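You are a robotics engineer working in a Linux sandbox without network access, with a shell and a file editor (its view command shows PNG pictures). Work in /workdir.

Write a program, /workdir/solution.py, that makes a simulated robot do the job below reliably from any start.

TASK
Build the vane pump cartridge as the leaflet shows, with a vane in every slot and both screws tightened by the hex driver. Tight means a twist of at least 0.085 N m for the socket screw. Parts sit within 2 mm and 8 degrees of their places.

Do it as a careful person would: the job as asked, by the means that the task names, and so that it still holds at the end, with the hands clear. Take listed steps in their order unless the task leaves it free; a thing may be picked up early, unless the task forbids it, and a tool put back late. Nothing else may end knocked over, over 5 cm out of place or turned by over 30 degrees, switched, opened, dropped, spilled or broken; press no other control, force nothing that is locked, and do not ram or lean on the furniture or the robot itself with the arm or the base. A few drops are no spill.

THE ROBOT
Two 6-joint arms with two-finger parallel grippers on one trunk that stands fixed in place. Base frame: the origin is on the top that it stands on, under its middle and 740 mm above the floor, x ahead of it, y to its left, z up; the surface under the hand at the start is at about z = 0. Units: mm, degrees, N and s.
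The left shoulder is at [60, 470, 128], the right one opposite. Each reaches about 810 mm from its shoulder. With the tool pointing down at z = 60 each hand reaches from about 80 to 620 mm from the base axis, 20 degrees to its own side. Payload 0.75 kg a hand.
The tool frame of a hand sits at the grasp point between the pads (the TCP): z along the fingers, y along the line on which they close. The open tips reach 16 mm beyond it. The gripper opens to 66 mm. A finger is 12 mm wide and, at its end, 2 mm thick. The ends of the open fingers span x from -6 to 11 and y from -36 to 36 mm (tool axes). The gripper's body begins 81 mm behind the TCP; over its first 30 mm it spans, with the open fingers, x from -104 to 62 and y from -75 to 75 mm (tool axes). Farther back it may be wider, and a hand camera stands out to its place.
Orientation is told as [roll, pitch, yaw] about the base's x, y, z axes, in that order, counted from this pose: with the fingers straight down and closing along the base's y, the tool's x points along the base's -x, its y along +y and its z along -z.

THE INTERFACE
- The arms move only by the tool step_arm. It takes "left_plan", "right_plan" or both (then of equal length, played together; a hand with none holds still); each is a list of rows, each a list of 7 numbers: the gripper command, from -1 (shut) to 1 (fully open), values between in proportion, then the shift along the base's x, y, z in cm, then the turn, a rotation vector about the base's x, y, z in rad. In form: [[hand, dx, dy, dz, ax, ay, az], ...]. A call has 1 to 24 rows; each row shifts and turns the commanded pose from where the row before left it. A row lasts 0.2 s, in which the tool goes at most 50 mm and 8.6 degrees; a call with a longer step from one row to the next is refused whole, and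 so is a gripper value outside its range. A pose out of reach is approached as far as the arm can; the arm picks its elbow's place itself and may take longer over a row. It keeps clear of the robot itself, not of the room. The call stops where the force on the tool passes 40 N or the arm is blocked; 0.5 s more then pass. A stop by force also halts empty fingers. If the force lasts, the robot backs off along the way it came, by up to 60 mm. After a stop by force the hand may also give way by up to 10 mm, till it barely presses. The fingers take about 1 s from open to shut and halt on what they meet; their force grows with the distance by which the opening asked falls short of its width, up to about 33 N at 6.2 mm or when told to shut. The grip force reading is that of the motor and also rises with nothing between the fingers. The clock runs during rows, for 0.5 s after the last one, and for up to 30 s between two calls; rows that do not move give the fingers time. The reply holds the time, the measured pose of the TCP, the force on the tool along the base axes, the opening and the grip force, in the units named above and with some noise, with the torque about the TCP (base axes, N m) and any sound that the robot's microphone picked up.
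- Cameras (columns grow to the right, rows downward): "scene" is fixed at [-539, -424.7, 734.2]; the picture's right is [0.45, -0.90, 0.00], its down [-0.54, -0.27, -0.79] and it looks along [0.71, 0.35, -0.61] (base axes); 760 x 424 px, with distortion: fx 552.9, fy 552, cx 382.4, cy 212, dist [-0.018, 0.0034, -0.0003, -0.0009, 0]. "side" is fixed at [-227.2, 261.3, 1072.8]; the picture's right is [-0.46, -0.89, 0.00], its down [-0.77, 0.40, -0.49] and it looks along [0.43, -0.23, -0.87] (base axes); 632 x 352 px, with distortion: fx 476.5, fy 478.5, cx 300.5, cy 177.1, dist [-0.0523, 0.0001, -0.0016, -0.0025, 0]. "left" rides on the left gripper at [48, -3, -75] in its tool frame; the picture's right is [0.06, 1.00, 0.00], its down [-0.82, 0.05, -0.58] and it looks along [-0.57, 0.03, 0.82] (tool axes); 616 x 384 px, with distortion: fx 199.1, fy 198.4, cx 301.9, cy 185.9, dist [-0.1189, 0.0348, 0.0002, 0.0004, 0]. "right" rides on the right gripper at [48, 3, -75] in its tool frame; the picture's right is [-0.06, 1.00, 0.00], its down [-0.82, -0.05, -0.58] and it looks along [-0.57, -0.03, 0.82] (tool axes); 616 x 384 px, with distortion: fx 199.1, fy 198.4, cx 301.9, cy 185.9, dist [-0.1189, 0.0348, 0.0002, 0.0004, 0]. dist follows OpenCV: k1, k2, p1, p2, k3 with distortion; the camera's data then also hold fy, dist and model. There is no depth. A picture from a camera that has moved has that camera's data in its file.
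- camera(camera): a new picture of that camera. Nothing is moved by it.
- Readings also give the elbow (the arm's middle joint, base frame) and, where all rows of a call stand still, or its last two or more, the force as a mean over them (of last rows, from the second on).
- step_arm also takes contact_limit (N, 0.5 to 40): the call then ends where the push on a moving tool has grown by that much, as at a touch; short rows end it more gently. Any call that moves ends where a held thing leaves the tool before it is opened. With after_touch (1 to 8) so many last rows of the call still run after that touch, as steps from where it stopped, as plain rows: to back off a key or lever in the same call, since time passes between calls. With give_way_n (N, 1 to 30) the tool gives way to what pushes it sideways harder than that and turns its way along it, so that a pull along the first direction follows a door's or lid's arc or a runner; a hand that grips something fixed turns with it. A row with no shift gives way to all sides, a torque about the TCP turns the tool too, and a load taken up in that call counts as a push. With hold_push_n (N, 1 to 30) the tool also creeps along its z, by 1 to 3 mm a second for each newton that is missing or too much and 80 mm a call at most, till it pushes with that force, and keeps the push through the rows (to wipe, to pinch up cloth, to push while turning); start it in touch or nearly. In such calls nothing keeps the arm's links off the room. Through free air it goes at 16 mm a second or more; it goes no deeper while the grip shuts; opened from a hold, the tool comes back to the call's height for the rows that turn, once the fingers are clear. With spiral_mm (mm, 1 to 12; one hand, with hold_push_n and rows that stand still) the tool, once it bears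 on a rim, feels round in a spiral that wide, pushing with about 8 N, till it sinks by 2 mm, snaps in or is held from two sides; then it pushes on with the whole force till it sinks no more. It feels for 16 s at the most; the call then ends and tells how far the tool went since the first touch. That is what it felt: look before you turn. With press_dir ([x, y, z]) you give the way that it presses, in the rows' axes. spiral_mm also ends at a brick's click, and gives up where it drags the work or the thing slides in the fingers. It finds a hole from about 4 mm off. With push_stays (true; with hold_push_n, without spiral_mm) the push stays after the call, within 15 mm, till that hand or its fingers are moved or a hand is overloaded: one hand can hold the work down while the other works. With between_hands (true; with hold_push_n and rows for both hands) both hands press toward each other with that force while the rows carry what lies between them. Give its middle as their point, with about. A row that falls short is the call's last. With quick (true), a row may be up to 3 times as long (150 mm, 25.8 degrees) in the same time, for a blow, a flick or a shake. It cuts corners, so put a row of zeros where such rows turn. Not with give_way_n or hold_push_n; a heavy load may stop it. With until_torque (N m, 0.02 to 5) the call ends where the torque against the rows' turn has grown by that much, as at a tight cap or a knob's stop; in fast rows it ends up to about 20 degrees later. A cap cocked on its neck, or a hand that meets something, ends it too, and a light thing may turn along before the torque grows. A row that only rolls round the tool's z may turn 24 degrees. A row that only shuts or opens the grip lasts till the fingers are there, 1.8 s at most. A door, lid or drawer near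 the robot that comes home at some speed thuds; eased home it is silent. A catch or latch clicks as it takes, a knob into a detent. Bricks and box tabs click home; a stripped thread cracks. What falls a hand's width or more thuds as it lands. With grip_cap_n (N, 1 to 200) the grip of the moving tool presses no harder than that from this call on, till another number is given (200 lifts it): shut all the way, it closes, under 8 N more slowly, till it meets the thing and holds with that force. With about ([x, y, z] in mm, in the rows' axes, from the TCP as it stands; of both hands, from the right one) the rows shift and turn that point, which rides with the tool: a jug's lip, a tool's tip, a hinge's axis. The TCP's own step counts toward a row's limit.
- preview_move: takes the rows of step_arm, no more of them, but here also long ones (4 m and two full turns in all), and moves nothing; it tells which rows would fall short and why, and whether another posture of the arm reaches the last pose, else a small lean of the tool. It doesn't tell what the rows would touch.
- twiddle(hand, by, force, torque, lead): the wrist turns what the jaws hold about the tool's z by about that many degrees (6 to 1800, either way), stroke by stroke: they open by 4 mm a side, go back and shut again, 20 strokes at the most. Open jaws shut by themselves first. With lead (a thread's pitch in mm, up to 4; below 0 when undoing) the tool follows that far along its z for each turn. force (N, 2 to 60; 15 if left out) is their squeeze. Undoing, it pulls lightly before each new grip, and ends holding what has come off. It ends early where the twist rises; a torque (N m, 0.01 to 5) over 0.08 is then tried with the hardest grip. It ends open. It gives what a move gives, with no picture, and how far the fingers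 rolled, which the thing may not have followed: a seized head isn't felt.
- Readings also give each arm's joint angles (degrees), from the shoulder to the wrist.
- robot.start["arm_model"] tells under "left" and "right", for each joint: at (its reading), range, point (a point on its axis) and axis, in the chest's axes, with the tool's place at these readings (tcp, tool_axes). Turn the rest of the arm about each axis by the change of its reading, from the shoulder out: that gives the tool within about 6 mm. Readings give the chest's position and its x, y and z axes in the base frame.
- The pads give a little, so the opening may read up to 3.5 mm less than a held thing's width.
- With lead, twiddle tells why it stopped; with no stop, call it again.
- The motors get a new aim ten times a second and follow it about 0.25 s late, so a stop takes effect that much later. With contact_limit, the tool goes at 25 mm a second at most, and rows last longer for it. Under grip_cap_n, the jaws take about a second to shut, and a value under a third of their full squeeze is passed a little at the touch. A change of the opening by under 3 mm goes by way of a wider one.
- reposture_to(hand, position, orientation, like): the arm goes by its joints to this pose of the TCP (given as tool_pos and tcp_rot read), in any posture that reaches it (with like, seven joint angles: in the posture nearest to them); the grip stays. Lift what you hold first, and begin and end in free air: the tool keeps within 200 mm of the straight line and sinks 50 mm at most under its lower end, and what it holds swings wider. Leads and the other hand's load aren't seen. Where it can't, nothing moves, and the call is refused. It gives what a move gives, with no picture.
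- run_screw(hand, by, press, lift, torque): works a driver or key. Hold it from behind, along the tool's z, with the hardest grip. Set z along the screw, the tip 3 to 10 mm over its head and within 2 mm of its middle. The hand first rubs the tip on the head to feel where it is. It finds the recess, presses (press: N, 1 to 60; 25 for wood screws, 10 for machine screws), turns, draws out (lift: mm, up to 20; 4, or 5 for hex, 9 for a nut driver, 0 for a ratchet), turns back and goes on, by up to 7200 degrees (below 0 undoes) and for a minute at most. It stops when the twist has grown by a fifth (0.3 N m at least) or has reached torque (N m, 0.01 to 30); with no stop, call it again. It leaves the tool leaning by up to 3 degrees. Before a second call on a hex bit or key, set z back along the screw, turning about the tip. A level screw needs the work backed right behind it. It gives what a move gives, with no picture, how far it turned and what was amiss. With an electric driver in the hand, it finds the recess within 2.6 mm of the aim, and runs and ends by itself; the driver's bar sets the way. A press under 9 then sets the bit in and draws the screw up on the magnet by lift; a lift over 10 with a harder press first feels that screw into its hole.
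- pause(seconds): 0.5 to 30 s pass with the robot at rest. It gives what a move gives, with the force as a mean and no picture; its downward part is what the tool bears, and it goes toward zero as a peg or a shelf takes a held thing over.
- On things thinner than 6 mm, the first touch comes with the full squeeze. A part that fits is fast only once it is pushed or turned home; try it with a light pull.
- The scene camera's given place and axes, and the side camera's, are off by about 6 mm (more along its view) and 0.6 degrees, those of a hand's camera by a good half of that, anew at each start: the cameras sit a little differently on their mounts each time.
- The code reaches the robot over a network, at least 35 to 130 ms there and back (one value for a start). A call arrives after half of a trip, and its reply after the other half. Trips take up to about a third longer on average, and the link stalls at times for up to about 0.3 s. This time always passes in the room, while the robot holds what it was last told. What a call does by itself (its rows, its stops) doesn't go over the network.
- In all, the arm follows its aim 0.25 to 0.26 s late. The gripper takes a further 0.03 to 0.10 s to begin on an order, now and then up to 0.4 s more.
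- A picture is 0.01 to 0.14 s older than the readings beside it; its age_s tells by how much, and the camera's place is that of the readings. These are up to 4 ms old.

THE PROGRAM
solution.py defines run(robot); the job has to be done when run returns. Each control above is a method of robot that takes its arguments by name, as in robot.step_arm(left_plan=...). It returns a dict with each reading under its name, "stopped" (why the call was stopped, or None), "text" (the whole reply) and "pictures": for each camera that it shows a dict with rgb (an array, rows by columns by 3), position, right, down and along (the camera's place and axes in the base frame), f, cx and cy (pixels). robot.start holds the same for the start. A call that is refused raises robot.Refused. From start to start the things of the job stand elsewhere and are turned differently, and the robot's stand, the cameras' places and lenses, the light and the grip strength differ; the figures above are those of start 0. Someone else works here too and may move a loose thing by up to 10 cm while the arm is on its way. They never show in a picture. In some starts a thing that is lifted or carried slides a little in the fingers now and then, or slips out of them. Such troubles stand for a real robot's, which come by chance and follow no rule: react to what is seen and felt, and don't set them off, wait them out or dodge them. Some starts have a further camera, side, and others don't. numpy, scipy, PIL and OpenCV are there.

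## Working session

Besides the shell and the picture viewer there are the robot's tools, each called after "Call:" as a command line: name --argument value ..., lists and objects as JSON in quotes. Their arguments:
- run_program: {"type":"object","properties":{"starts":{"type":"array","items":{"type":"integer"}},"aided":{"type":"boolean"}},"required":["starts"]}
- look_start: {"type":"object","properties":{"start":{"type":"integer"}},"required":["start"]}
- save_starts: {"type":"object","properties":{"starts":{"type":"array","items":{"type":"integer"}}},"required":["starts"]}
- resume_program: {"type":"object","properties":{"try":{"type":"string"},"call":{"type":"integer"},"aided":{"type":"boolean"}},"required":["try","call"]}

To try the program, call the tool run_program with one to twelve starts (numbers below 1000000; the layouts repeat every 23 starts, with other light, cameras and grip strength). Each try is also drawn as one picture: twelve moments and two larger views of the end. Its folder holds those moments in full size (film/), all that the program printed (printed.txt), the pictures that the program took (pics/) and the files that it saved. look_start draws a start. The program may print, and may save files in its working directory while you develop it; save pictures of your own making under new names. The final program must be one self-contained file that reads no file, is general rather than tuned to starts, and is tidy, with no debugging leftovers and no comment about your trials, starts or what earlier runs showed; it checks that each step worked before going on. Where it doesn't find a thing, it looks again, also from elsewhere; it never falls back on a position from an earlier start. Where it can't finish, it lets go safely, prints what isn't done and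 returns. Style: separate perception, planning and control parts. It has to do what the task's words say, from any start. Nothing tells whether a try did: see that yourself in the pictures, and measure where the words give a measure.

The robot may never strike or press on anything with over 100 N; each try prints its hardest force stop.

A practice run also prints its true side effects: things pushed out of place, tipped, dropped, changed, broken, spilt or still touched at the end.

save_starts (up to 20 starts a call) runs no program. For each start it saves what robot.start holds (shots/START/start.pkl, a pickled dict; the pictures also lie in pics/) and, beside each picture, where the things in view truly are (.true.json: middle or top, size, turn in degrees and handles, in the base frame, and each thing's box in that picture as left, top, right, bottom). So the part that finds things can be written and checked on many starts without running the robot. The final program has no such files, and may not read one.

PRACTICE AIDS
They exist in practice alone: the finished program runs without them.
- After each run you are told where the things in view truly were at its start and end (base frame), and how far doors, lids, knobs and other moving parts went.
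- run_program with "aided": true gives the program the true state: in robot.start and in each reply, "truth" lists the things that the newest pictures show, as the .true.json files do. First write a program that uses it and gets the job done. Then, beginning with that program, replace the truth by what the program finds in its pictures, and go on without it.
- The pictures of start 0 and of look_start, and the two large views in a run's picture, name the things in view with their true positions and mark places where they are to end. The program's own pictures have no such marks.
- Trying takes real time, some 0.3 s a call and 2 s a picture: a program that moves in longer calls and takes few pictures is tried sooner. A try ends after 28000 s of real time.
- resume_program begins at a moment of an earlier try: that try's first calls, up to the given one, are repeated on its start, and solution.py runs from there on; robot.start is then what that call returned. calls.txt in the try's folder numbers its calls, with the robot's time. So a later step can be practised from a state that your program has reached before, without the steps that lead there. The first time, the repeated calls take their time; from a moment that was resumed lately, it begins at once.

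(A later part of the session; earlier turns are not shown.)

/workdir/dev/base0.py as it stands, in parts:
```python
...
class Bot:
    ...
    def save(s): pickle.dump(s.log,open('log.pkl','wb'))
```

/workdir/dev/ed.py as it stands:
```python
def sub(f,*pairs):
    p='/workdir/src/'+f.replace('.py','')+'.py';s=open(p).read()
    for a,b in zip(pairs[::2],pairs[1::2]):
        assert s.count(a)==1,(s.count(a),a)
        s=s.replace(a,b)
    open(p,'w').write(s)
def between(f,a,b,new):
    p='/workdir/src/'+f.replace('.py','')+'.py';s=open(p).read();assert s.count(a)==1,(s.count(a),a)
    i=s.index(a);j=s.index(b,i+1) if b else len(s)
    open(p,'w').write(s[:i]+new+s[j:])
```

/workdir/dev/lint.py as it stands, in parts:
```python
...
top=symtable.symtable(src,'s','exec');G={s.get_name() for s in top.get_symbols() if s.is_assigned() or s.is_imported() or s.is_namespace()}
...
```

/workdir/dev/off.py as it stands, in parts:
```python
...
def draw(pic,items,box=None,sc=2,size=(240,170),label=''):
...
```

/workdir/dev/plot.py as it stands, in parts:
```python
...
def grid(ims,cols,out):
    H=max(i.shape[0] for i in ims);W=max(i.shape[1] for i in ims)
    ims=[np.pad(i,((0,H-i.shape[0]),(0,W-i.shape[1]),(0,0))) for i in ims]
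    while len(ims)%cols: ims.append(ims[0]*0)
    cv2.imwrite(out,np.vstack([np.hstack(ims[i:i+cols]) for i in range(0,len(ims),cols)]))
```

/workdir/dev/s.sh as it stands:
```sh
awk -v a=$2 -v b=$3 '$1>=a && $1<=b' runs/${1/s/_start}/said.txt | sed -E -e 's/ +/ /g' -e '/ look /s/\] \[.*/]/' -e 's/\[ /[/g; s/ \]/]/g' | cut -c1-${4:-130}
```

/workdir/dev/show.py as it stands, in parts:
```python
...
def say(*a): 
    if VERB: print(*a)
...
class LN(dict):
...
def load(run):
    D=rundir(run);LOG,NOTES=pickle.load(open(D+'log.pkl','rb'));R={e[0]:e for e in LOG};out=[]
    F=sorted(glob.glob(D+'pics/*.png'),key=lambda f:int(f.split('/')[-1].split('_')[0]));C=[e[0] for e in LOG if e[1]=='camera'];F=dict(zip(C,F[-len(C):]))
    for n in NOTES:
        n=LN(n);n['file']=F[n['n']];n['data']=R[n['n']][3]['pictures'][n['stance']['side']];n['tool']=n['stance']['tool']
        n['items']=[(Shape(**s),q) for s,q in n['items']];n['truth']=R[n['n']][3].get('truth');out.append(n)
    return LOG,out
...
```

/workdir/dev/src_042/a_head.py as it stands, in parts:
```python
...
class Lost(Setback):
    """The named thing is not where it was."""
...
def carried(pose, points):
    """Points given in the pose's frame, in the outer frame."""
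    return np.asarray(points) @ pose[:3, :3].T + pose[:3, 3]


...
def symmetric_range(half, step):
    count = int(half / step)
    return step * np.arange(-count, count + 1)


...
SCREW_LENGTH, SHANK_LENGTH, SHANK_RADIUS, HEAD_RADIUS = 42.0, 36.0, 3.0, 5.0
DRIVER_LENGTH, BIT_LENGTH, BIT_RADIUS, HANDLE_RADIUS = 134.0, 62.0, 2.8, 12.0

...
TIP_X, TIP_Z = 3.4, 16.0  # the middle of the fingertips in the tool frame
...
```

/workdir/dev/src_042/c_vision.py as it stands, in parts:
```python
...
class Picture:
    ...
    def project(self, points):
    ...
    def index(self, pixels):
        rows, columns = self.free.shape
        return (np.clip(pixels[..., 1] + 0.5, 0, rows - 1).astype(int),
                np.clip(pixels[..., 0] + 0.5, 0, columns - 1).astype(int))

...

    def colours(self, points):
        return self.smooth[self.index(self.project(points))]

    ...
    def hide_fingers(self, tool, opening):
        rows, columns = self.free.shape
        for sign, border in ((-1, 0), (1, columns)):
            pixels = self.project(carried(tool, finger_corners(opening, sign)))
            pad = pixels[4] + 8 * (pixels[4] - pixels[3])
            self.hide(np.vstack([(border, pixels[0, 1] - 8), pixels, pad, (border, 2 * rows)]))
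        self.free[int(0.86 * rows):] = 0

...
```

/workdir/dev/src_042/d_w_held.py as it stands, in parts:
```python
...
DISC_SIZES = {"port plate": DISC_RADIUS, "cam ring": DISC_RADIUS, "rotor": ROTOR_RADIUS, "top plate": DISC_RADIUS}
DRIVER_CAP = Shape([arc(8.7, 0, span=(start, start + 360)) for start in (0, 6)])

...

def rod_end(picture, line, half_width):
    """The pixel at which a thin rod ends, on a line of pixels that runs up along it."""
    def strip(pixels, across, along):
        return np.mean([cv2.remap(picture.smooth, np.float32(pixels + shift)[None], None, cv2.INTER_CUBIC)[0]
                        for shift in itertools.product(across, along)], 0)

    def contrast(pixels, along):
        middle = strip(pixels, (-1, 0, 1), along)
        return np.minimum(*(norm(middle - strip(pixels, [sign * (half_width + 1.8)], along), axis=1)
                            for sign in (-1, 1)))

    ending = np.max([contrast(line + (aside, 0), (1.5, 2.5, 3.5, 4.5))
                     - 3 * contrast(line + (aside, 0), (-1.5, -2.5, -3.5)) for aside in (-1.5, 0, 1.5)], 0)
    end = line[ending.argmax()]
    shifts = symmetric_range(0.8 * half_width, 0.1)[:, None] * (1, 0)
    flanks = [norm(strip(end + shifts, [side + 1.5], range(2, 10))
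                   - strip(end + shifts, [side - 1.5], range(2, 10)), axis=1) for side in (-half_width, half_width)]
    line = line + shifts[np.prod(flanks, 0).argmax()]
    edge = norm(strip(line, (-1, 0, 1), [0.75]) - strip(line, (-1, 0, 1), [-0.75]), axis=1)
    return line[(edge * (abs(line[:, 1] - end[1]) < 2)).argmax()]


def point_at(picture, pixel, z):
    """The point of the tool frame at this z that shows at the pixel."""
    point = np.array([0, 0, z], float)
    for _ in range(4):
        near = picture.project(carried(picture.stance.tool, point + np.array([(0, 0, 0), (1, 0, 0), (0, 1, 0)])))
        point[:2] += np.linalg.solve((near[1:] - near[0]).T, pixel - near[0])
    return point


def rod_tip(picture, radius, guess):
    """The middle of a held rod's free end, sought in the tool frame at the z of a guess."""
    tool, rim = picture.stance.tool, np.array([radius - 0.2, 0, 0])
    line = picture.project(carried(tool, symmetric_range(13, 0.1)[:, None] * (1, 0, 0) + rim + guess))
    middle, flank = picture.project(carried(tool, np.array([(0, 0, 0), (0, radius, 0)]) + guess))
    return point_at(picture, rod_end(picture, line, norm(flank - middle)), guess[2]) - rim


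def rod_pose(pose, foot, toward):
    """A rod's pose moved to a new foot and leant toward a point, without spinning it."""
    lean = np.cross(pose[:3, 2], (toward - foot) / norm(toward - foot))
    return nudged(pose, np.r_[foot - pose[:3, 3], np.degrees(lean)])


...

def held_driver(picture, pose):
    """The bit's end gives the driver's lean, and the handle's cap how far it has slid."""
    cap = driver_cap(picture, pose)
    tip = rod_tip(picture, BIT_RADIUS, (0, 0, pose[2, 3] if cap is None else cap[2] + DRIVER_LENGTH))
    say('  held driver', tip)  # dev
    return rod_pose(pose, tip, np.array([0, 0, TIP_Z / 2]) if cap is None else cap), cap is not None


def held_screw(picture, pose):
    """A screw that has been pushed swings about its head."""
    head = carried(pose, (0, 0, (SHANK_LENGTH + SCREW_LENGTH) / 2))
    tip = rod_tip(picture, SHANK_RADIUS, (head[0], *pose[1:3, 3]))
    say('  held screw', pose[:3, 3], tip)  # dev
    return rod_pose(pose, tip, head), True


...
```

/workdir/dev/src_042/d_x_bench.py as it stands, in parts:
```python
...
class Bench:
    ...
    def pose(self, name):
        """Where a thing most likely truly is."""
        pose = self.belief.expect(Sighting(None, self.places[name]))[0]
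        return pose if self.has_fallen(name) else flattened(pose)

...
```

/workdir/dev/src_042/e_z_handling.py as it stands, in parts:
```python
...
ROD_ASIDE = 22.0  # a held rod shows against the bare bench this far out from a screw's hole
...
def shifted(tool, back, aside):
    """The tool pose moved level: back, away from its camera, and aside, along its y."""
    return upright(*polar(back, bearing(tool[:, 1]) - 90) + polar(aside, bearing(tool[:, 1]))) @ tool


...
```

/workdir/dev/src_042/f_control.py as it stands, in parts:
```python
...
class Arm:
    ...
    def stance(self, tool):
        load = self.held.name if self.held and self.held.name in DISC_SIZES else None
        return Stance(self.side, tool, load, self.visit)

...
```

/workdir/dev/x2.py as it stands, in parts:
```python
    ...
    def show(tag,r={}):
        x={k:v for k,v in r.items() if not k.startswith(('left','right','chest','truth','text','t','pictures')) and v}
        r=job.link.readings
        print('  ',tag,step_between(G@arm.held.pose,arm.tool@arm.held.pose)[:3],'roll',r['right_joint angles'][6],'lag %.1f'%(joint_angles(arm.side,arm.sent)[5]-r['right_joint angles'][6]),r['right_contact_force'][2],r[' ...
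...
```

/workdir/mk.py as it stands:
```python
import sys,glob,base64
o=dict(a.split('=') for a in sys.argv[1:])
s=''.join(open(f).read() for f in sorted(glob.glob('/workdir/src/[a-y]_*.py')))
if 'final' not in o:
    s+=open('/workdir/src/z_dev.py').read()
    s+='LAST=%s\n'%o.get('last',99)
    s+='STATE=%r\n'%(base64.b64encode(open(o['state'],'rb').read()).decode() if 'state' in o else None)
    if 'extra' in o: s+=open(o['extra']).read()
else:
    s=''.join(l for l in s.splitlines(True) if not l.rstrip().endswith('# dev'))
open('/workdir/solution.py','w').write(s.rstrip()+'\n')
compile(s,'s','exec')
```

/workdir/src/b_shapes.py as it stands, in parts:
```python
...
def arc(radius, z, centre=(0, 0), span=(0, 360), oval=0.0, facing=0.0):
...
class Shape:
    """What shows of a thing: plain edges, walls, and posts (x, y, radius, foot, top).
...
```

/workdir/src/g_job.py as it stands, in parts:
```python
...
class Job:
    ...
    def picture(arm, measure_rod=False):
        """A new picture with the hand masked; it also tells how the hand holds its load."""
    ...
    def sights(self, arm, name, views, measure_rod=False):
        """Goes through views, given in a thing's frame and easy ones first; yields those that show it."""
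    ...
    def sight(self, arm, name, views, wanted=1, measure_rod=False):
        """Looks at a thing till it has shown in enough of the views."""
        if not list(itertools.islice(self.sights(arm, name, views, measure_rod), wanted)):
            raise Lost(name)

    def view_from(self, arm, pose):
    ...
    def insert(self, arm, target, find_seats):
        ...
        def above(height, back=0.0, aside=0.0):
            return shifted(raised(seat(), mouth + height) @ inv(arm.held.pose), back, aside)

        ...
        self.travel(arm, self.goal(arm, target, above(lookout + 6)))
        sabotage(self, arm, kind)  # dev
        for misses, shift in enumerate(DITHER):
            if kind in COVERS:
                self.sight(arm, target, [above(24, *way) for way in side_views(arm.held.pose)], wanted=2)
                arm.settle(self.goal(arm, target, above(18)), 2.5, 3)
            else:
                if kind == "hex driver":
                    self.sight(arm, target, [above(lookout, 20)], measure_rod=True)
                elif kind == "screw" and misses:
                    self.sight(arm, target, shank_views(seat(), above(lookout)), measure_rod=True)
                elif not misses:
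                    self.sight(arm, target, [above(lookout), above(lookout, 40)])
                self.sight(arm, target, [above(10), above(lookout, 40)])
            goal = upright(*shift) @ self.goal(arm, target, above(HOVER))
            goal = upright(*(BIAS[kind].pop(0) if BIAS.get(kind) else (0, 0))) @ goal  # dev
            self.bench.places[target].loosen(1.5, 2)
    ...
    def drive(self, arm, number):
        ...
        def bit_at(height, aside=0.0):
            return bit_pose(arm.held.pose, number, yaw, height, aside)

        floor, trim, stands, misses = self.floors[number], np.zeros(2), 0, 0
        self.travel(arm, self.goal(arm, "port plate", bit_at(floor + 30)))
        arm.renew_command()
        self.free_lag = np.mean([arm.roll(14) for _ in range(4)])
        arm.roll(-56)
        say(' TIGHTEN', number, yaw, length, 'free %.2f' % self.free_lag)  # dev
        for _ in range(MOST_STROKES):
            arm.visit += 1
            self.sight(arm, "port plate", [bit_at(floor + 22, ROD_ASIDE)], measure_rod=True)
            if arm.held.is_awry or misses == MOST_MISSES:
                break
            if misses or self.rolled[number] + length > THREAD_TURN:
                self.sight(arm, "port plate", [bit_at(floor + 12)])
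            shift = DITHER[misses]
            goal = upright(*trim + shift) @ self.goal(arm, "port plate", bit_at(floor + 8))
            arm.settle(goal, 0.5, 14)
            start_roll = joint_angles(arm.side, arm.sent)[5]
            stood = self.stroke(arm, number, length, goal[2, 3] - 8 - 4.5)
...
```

View /workdir/v/a.png

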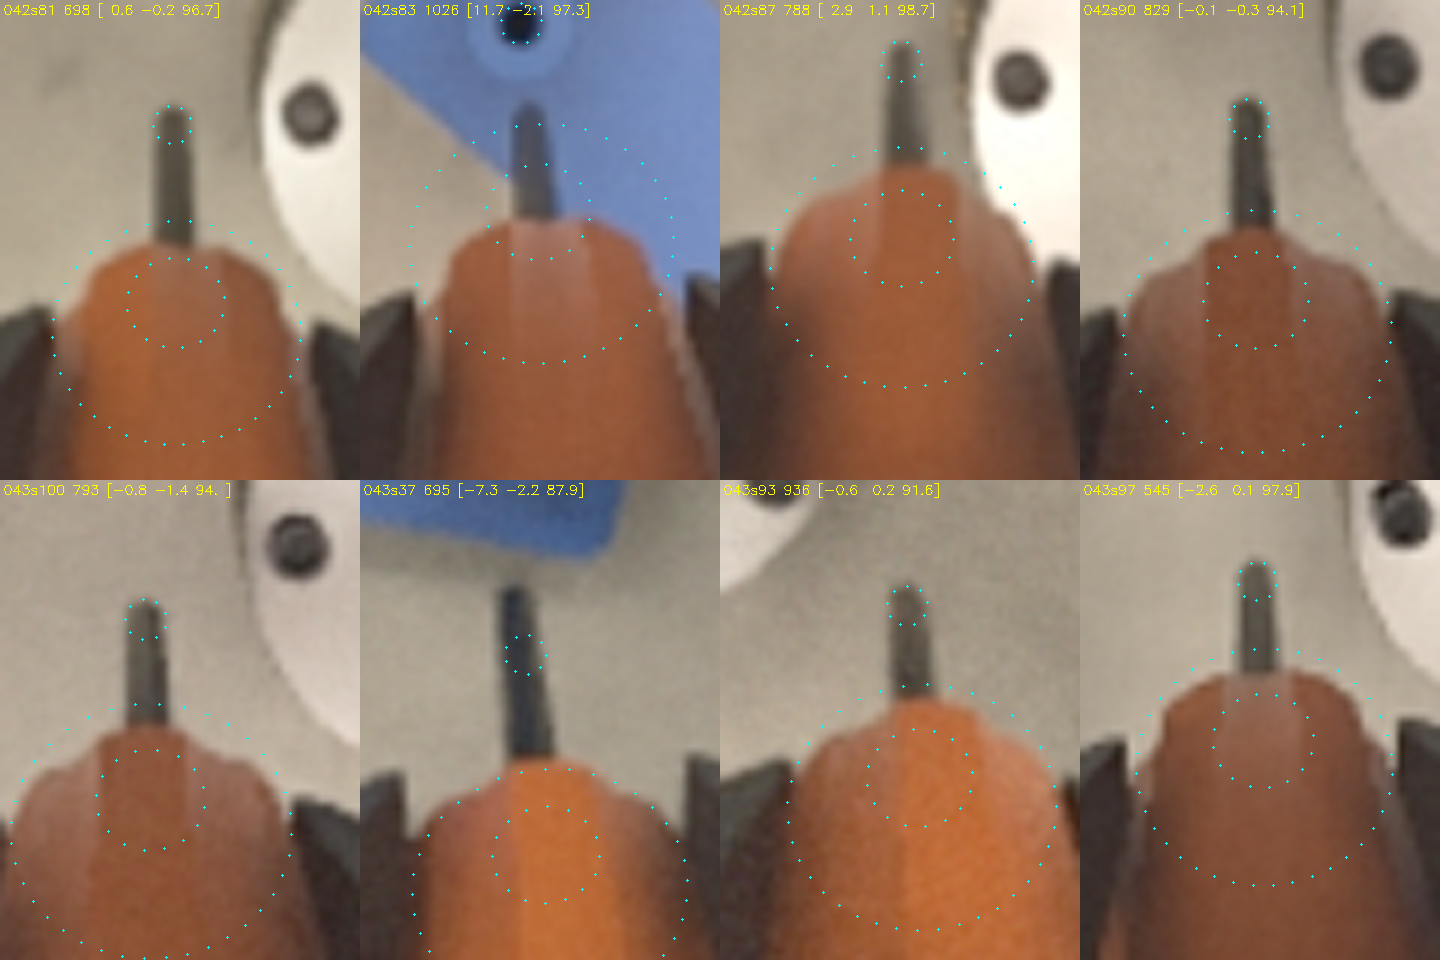

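```bash
cd /workdir && cat > dev/h17.py <<'E'
exec(open('/workdir/dev/show.py').read().split("if __name__")[0])
VERB=0
C=pickle.load(open('/workdir/dev/h16.pkl','rb'))
A=[]
for run,n in C:
    p=LN(n)['pic'];h=n['held']['pose'];cap=carried(h,(0,0,134));tool=n['tool']
    xs=symmetric_range(9,.1);z=cap[2]+64
    line=p.project(carried(tool,np.c_[xs+10,0*xs,0*xs+z]))
    red=np.float32(p.smooth[...,0]-p.smooth[...,1])
    def strip(v): return np.mean([cv2.remap(red,np.float32(line+(u,v))[None],None,cv2.INTER_CUBIC)[0] for u in range(-3,4)],0)
    e=strip(1)-strip(-1);x=xs[e.argmax()]+10
    A.append((x,cap[0],cap[1],cap[2],h[0,3],h[1,3],e.max(),n['held']['measured']))
A=np.array(A);np.save('/workdir/dev/h17.npy',A)
X=np.c_[A[:,0],A[:,1],A[:,3]+38,np.ones(len(A))];ok=np.ones(len(A),bool)
for t in(5,3,2,1.5):
    c=np.linalg.lstsq(X[ok],A[ok,4],rcond=None)[0];r=A[:,4]-X@c;ok=abs(r)<t
print(c,r[ok].std(),ok.mean(),A[:,6].min(),A[:,7].mean())
r=A[:,4]-(A[:,1]+(A[:,0]-A[:,1])*134/64);R=-np.median(r)*64/134;r-=np.median(r);print(R,r[abs(r)<1.5].std(),np.histogram(r,[-20,-5,-3,-2,-1.5,-1,-.5,0,.5,1,1.5,2,3,5,20])[0])
print([(i,C[i][0],C[i][1]['n'],round(float(r[i]),1)) for i in np.where(abs(r)>1.5)[0]])
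E
python3 dev/h17.py
```

```text
[  1.87  -1.19  -0.02 -18.68] 0.7614959033546379 0.8823529411764706 13.973360061645508 0.9967320261437909
10.067484798862267 0.7827312693000275 [ 13   4   1  13  57 108 110  84  85  67  41  15   2  12]
[(np.int64(3), '042s81', 662, 1.5), (np.int64(8), '042s81', 753, 2.2), (np.int64(16), '042s81', 936, 1.6), (np.int64(18), '042s81', 992, 2.0), (np.int64(19), '042s81', 1008, 1.5), (np.int64(21), '042s81', 1050, 1.6), (np.int64(23), '042s81', 1092, 1.8), (np.int64(56), '042s83', 604, 1.6), (np.int64(57), '042s83', 619, 1.6), (np.int64(58), '042s83', 635, 1.7), (np.int64(59), '042s83', 650, 1.7), (np.int64(62), '042s83', 709, 1.6), (np.int64(63), '042s83', 731, -1.7), (np.int64(64), '042s83', 745, -12.1), (np.int64(65), '042s83', 757, 1.6), (np.int64(66), '042s83', 772, -1.8), (np.int64(67), '042s83', 786, 1.7), (np.int64(69), '042s83', 815, 1.7), (np.int64(70), '042s83', 830, 11.7), (np.int64(72), '042s83', 856, 2.0), (np.int64(75), '042s83', 903, -4.0), (np.int64(76), '042s83', 925, 1.5), (np.int64(77), '042s83', 947, 8.6), (np.int64(78), '042s83', 973, -10.6), (np.int64(79), '042s83', 998, 1.5), (np.int64(80), '042s83', 1023, -8.4), (np.int64(81), '042s83', 1026, 15.2), (np.int64(82), '042s83', 1040, 1.7), (np.int64(83), '042s83', 1073, -12.5), (np.int64(84), '042s83', 1076, 9.6), (np.int64(86), '042s83', 1124, -10.7), (np.int64(88), '042s83', 1164, -13.6), (np.int64(89), '042s83', 1188, 2.3), (np.int64(90), '042s83', 1201, 2.7), (np.int64(118), '042s84', 1205, 3.0), (np.int64(160), '042s87', 858, -1.6), (np.int64(161), '042s87', 875, -2.1), (np.int64(162), '042s87', 895, -2.0), (np.int64(164), '042s87', 929, -1.8), (np.int64(167), '042s87', 985, -1.6), (np.int64(219), '042s89', 1003, 1.9), (np.int64(247), '042s91', 643, 1.7), (np.int64(251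), '042s91', 701, 1.6), (np.int64(254), '042s91', 750, 1.9), (np.int64(255), '042s91', 765, 1.8), (np.int64(258), '042s91', 846, 1.8), (np.int64(267), '042s91', 1017, 1.5), (np.int64(269), '042s91', 1064, 1.7), (np.int64(270), '042s91', 1066, 1.7), (np.int64(273), '042s92', 555, -1.5), (np.int64(301), '043s100', 651, -3.7), (np.int64(324), '043s100', 1082, 1.9), (np.int64(325), '043s100', 1098, 1.7), (np.int64(326), '043s100', 1117, 1.5), (np.int64(332), '043s101', 596, -1.8), (np.int64(385), '043s37', 695, -5.8), (np.int64(386), '043s37', 697, -6.3), (np.int64(391), '043s37', 813, -11.4), (np.int64(393), '043s37', 846, -1.8), (np.int64(394), '043s37', 865, -13.7), (np.int64(396), '043s37', 893, 8.4), (np.int64(397), '043s37', 906, 9.6), (np.int64(398), '043s37', 924, -5.4), (np.int64(400), '043s37', 958, 9.2), (np.int64(401), '043s37', 980, -4.4), (np.int64(403), '043s37', 1011, 14.6), (np.int64(404), '043s37', 1029, 8.5), (np.int64(405), '043s37', 1056, -6.8), (np.int64(407), '043s37', 1112, 12.0), (np.int64(408), '043s37', 1149, 7.1), (np.int64(409), '043s37', 1175, -6.3), (np.int64(411), '043s37', 1231, 1.7), (np.int64(412), '043s37', 1259, 5.0), (np.int64(413), '043s37', 1289, 10.0), (np.int64(414), '043s37', 1314, -3.3), (np.int64(416), '043s37', 1358, 2.3), (np.int64(417), '043s37', 1390, 1.8), (np.int64(418), '043s37', 1402, 2.6), (np.int64(448), '043s93', 644, -1.9), (np.int64(453), '043s93', 755, -1.6), (np.int64(461), '043s93', 936, -1.5), (np.int64(464), '043s93', 976, -1.8), (np.int64(508), '043s95', 881, 1.5), (np.int64(521), '043s96', 758, 1.5), (np.int64(542), '043s97', 617, 1.6), (np.int64(544), '043s97', 648, 1.8), (np.int64(545), '043s97', 661, 1.6), (np.int64(546), '043s97', 674, 1.8), (np.int64(547), '043s97', 689, 1.9), (np.int64(548), '043s97', 711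, 1.7), (np.int64(549), '043s97', 735, 1.7), (np.int64(550), '043s97', 757, 2.4), (np.int64(551), '043s97', 779, 2.6), (np.int64(552), '043s97', 781, 2.0), (np.int64(553), '043s97', 797, 2.2), (np.int64(554), '043s97', 812, 2.3), (np.int64(555), '043s97', 827, 2.3), (np.int64(556), '043s97', 845, 2.5), (np.int64(557), '043s97', 859, 2.3), (np.int64(558), '043s97', 884, 2.2), (np.int64(559), '043s97', 920, 1.9)]
```

```bash
cd /workdir && cp -r src dev/src_043 && python3 - <<'E'
exec(open('dev/ed.py').read())
sub('d_w_held','''"""The pixel at which a thin rod ends, on a line of pixels that runs up along it."""''','''"""The pixel at which a thin rod ends, on a line of pixels that runs up along it, and how plainly."""''',
'''    return line[(edge * (abs(line[:, 1] - end[1]) < 2)).argmax()]''','''    return line[(edge * (abs(line[:, 1] - end[1]) < 2)).argmax()], ending.max()''',
'''def rod_tip(picture, radius, guess):
    """The middle of a held rod's free end, sought in the tool frame at the z of a guess."""''','''def rod_tip(picture, radius, guess, reach):
    """The middle of a held rod's free end, sought in the tool frame at the z of a guess, or None."""''',
'''symmetric_range(13, 0.1)[:, None]''','''symmetric_range(reach, 0.1)[:, None]''',
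'''    return point_at(picture, rod_end(picture, line, norm(flank - middle)), guess[2]) - rim
''','''    pixel, contrast = rod_end(picture, line, norm(flank - middle))
    rod_tip.contrast = contrast  # dev
    return point_at(picture, pixel, guess[2]) - rim if contrast > ROD_CONTRAST else None
''',
'''def held_driver(picture, pose):''','''def handle_end(picture, z):
    """Roughly the middle of the lower end of the driver's handle, where its orange stops, at this z."""
    middles = symmetric_range(9, 0.1)[:, None] * (1, 0, 0) + (0, 0, z)
    line = picture.project(carried(picture.stance.tool, middles + (HANDLE_RADIUS - 2, 0, 0)))
    drop = strip(picture, line, range(-3, 4), [1]) - strip(picture, line, range(-3, 4), [-1])
    return middles[(drop[:, 0] - drop[:, 1]).argmax()]


def held_driver(picture, pose):''',
'''    tip = rod_tip(picture, BIT_RADIUS, (0, 0, pose[2, 3] if cap is None else cap[2] + DRIVER_LENGTH))
    say('  held driver', tip)  # dev
    return rod_pose(pose, tip, np.array([0, 0, TIP_Z / 2]) if cap is None else cap), cap is not None
''','''    top = carried(pose, (0, 0, DRIVER_LENGTH)) if cap is None else cap
    guess = (top + (handle_end(picture, top[2] + HANDLE_LENGTH) - top) * DRIVER_LENGTH / HANDLE_LENGTH) * (1, 0, 1)
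    tip = rod_tip(picture, BIT_RADIUS, guess, 8 if cap is None else 3)
    say('  held driver', tip, guess, round(rod_tip.contrast))  # dev
    return rod_pose(pose, guess if tip is None else tip, top), tip is not None
''',
'''(head[0], *pose[1:3, 3]))''','''(head[0], *pose[1:3, 3]), 13)''',
'''    return rod_pose(pose, tip, head), True''','''    return (pose, False) if tip is None else (rod_pose(pose, tip, head), True)''',
'''def rod_end(picture''','''def strip(picture, pixels, across, along):
    """The colours at the pixels, each as a mean over these shifts to the right and down."""
    return np.mean([cv2.remap(picture.smooth, np.float32(pixels + shift)[None], None, cv2.INTER_CUBIC)[0]
                    for shift in itertools.product(across, along)], 0)


def rod_end(picture''',
'''    def strip(pixels, across, along):
        return np.mean([cv2.remap(picture.smooth, np.float32(pixels + shift)[None], None, cv2.INTER_CUBIC)[0]
                        for shift in itertools.product(across, along)], 0)

''','''    colours = partial(strip, picture)

''',
'''DRIVER_CAP =''','''HANDLE_LENGTH = 64.0
ROD_CONTRAST = -99.0  # a rod that differs less than this from what lies behind it does not show
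DRIVER_CAP =''')
s=open('src/d_w_held.py').read()
a=s.index('    def contrast');b=s.index('def point_at')
open('src/d_w_held.py','w').write(s[:a]+s[a:b].replace('strip(','colours(')+s[b:])
E
python3 mk.py; cat > dev/h18.py <<'E'
exec(open('/workdir/dev/show.py').read().split("if __name__")[0])
VERB=0
C=pickle.load(open('/workdir/dev/h16.pkl','rb'))
A=[];P=[]
for run,n in C:
    p=LN(n)['pic'];p.free[3:-3,3:-3]=1;p.hide_fingers(n['tool'],n['opening']);h=n['held']['pose'];q,ok=held_driver(p,h);P.append(q)
    A.append(np.r_[q[:3,3]-h[:3,3],rod_tip.contrast,q[1,3],carried(q,(0,0,134))[1]])
A=np.array(A);o=np.argsort(A[:,3]);print(np.percentile(A[:,3],[0,1,2,3,4,5,7,10,20,50]).round(0));print(np.polyfit(A[:,5],A[:,4],1),np.corrcoef(A[:,5],A[:,4])[0,1],A[:,4].std(),np.percentile(A[:,4],[0,2,50,98,100]))
print([(C[i][0],C[i][1]['n'],A[i,:4].round(1).tolist()) for i in o if norm(A[i,:2])>.5 and A[i,3]>10])
ims=[]
for i in o[:48:2]:
    run,n=C[i];ims.append(draw(LN(n)['pic'],[(Shape([arc(BIT_RADIUS,0)]),n['tool']@P[i])],(280,95,330,155),3.6,label=f"{run[3:]} {n['n']} {A[i,3]:.0f}"))
grid(ims,8)
E
python3 dev/h18.py
```

```text
[-37.   1.  14.  17.  24.  29.  42.  53.  70. 102.]
[-1.43  0.01] -0.9355115102958121 0.7464835015877636 [-2.21 -2.08 -0.43  1.27  2.19]
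[('043s37', 924, [4.8, 0.1, 0.2, 10.4]), ('043s37', 1056, [6.1, 0.6, 0.2, 13.5]), ('043s37', 1149, [-8.1, 1.2, 0.0, 13.6]), ('043s37', 695, [5.1, 0.0, 0.1, 14.3]), ('043s37', 980, [6.1, -1.1, 0.1, 15.2]), ('043s37', 846, [2.1, -1.5, 0.1, 16.7]), ('043s37', 906, [-10.5, -0.4, -0.1, 16.8]), ('043s37', 865, [14.2, 0.2, 0.8, 18.3]), ('042s83', 830, [-12.6, 0.4, -0.0, 18.6]), ('043s37', 1175, [8.1, -0.7, 0.1, 18.8]), ('043s37', 813, [15.0, -0.8, 0.2, 22.4]), ('042s83', 1124, [11.9, 0.6, 0.3, 24.4]), ('042s83', 973, [11.9, -0.0, 0.5, 25.6]), ('042s83', 1073, [13.1, 0.7, 0.5, 28.1]), ('042s83', 1164, [14.8, 0.1, 0.4, 29.8]), ('043s37', 697, [6.7, 0.0, 0.0, 30.6]), ('042s83', 731, [0.8, 0.0, 0.2, 32.7]), ('042s83', 745, [13.3, 0.6, 3.7, 38.2]), ('042s83', 772, [0.9, 0.0, 0.1, 42.4]), ('042s92', 574, [-0.6, -0.0, -0.0, 49.6]), ('042s83', 1076, [-9.3, -0.8, -2.9, 74.2]), ('042s83', 1026, [-13.5, 0.7, -0.7, 77.0]), ('042s92', 818, [0.7, -0.0, -0.0, 116.3]), ('042s86', 683, [0.7, 0.1, -0.0, 118.5])]
```

View /workdir/v/a.png

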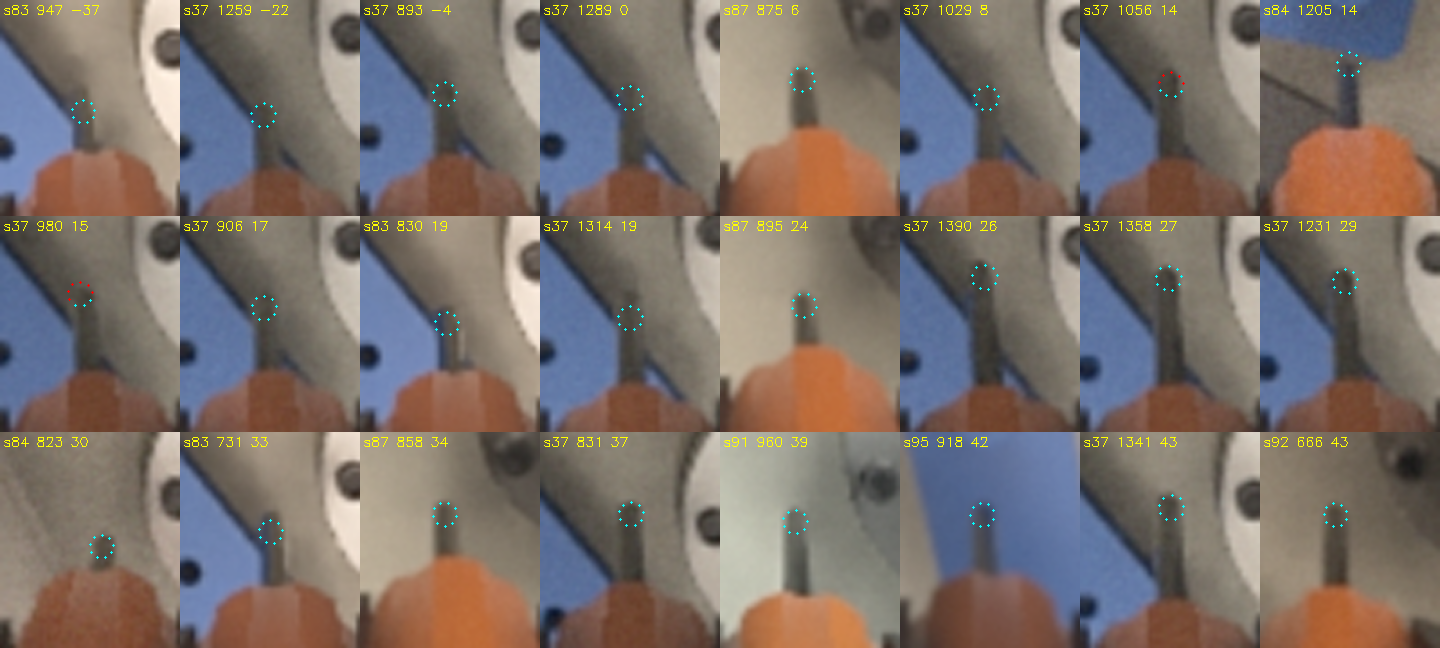

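```bash
cd /workdir && python3 - <<'E'
exec(open('dev/ed.py').read())
sub('d_w_held','''sought in the tool frame at the z of a guess, or None."""''','''sought at the z of a guess, and whether it shows plainly."""''',
'''guess[2]) - rim if contrast > ROD_CONTRAST else None''','''guess[2]) - rim, contrast > ROD_CONTRAST''',
'''ROD_CONTRAST = -99.0  # a rod that differs less than this from what lies behind it does not show''','''ROD_CONTRAST = 22.0  # a rod's end shows plainly if its colour differs by this much from what lies behind it''',
'''    guess = (top + (handle_end(picture, top[2] + HANDLE_LENGTH) - top) * DRIVER_LENGTH / HANDLE_LENGTH) * (1, 0, 1)
    tip = rod_tip(''','''    guess = top + (handle_end(picture, top[2] + HANDLE_LENGTH) - top) * DRIVER_LENGTH / HANDLE_LENGTH
    tip, plain = rod_tip(''',
'''rod_pose(pose, guess if tip is None else tip, top), tip is not None''','''rod_pose(pose, tip, top), plain''',
'''    tip = rod_tip(picture, SHANK''','''    tip, plain = rod_tip(picture, SHANK''',
'''(pose, False) if tip is None else (rod_pose(pose, tip, head), True)''','''rod_pose(pose, tip, head), plain''',
'''HANDLE_LENGTH = 64.0
''','',
'''"""The bit's end gives the driver's lean, and the handle's cap how far it has slid."""''','''"""The handle's cap tells how far the driver has slid, and the bit's end how it leans."""''',
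'''pose[:3, 3], tip)  # dev''','''pose[:3, 3], tip, round(rod_tip.contrast))  # dev''')
sub('a_head','''DRIVER_LENGTH, BIT_LENGTH, BIT_RADIUS, HANDLE_RADIUS = 134.0, 62.0, 2.8, 12.0''','''DRIVER_LENGTH, BIT_LENGTH, HANDLE_LENGTH, BIT_RADIUS, HANDLE_RADIUS = 134.0, 62.0, 64.0, 2.8, 12.0''')
sub('g_job','''        """Looks at a thing till it has shown in enough of the views."""
        if not list(itertools.islice(self.sights(arm, name, views, measure_rod), wanted)):
            raise Lost(name)
''','''        """Looks at a thing till it has shown in enough of the views, and a held rod too if that is asked."""
        count = 0
        for count, _ in enumerate(self.sights(arm, name, views, measure_rod), 1):
            if count >= wanted and (not measure_rod or arm.held.measured):
                break
        if not count:
            raise Lost(name)
''',
'''            self.sight(arm, "port plate", [bit_at(floor + 22, ROD_ASIDE)], measure_rod=True)
''','''            beside = bit_at(floor + 22, ROD_ASIDE)
            self.sight(arm, "port plate", [shifted(beside, back, 0) for back in (0, -22, 22)], measure_rod=True)
''',
'''[above(lookout, 20)], measure_rod=True)''','''[above(lookout, back) for back in (20, 50)], measure_rod=True)''')
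E
python3 mk.py; python3 dev/lint.py; bash dev/s.sh 043s37 660 740 200 | sed 's/lag .*//' | cut -c1-150;  bash dev/s.sh 042s84 795 830 200 | sed 's/lag .*//' | cut -c1-150
```

```text
unused globals []
2235 lines
 660 settled 1 [-0.17 1.83 1.45 0.1 0.1 -0.29]
 661 cap 49 54
 661 held driver [-2.27 -2.21 91.56]
 661 look port plate 218 292 [-0.16 0.94 0.69 0.38 0.03 -0.4]
 663 settled 2 [-0.24 -0.12 1.12 0.32 -0.17 0.02]
 669 STROKE 945.0 [-2.3 -2.2 91.6] dz [0. -1.9 -3.3] 
 670 reached 49.4 [-1.2 2.53] misses 0 floor 51.5
 675 settled 2 [-0.34 -0.6 1.46 0.36 0.02 -0.08]
 676 cap 46 54
 676 held driver [-2.68 -2.19 89.62]
 676 look port plate 195 293 [-0.11 0.72 -0.22 0.17 -0.07 0.16]
 679 settled 3 [-0.18 -0.22 -0.06 0.01 -0.05 0.07]
 685 STROKE 1260.0 [-2.7 -2.2 89.6] dz [0. -3.5 -4.5] 
 686 reached 49.4 [0.16 0.73] misses 0 floor 50.0
 691 settled 2 [-0.09 1.05 0.76 -0.06 0.01 -0.35]
 692 cap 46 54
 692 held driver [-0.68 -2.16 87.98]
 692 look port plate 217 288 [0.12 1.02 0.9 0.33 -0.02 -0.43]
 692 SETBACK regrip
 692 INSERT hex driver 4
 694 settled 1 [-2.51 -0.89 -0.49 -0.18 0.26 -0.31]
 695 cap 50 54
 695 held driver [-7.28 -2.2 87.91]
 695 look screw block 193 194 [1.23 -2.4 -0.11 -0.13 0.2 0.59]
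 696 settled 1 [1.19 -1.15 0.06 0.02 0.03 0.27]
 697 cap 48 54
 697 held driver [-7.27 -2.2 88.13]
 697 look screw block 189 194 [0.04 -0.16 -0.42 -0.26 0.12 0.03]
 698 settled 1 [1.04 -0.82 1.17 -0.1 -0.29 -0.34]
 699 look screw block 105 115 [-0.12 0.29 0.06 -0.14 0.08 -0.03]
 704 settled 5 [0.2 0.26 -0.95 0.03 -0.01 0.11]
 706 lowered 34.5 4.8 10.5 [0.5, 0.0, 14.7]
 706 MISSED hex driver True
 709 settled 1 [-1.05 0.23 0.4 0.15 0.03 -0.14]
 710 cap 50 54
 710 held driver [-5.45 -0.97 87.62]
 710 look screw block 187 191 [0.28 -0.09 -0.07 -0.09 -0.06 0.07]
 711 settled 1 [-0.19 -1.03 -0.13 -0.06 0.31 -0.19]
 712 look screw block 104 111 [-0.28 0.3 0.22 -0.14 0.13 -0.01]
 714 settled 2 [0.08 -0.33 0.18 -0.16 -0.07 0.04]
 720 lowered 33.3 33.3 34.0 [-1.7, -1.6, 6.9]
 723 TAKE hex driver right 9 4
 725 settled 1 [-2.28 0.53 2.31 -0.2 -0.1 -0.01]
 726 look screw block 97 134 [-0.3 -1.11 -0.07 -0.36 -0.03 0.06]
 728 settled 2 [0.32 0.01 -0.55 -0.22 0.17 0.2]
 729 settled 1 [-0.22 0.35 -0.67 0.1 -0.07 -0.05]
 730 gripped 22.3 24.5 [0.44 -0.73 -0.13 -0.24 0.09 0.05]
 738 TIGHTEN 0 195 315 free 0.40
 739 settled 1 [-0.92 1.08 1.77 -0.19 -0.01 -0.5]
 740 cap 50 54
 740 held driver [0.52 -0.42 98.6]
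 740 look port plate 209 287 [0.57 -0.01 -0.51 0.11 -0.09 0.27]
 802 settled 10 [0.41 -0.42 1.28 -0.15 0.22 -0.04]
 808 STROKE 2006.0 [-8. 1.7 101.2] dz [0. 0.3 -2.3] 
 809 reached 48.7 [6.89 -2.64] misses 0 floor 49.5
 813 == step 21 tighten screw 2 t 1274.7
 821 TIGHTEN 1 30 165 free 0.28
 822 settled 1 [-0.08 -2.72 3.24 0.01 -0. -0.24]
 823 cap 35 43
 823 held driver [-10.33 2.28 100.5]
 823 look port plate 222 317 [-0.37 1.88 -0.84 -0.08 0.19 -1.98]
 823 SETBACK regrip
 823 INSERT hex driver 19
 825 settled 1 [0.42 0.37 0.56 -0.07 0.04 -0.18]
 826 cap 42 49
 826 held driver [-10.14 0.62 102.84]
 826 look screw block 118 120 [0.17 -0.07 0.24 -0.03 0.12 0.07]
 827 settled 1 [-1. 0.89 -0.19 0.13 0.23 -0.08]
 828 look screw block 117 119 [-0.08 0.37 -0.42 -0.15 0.16 0.04]
```

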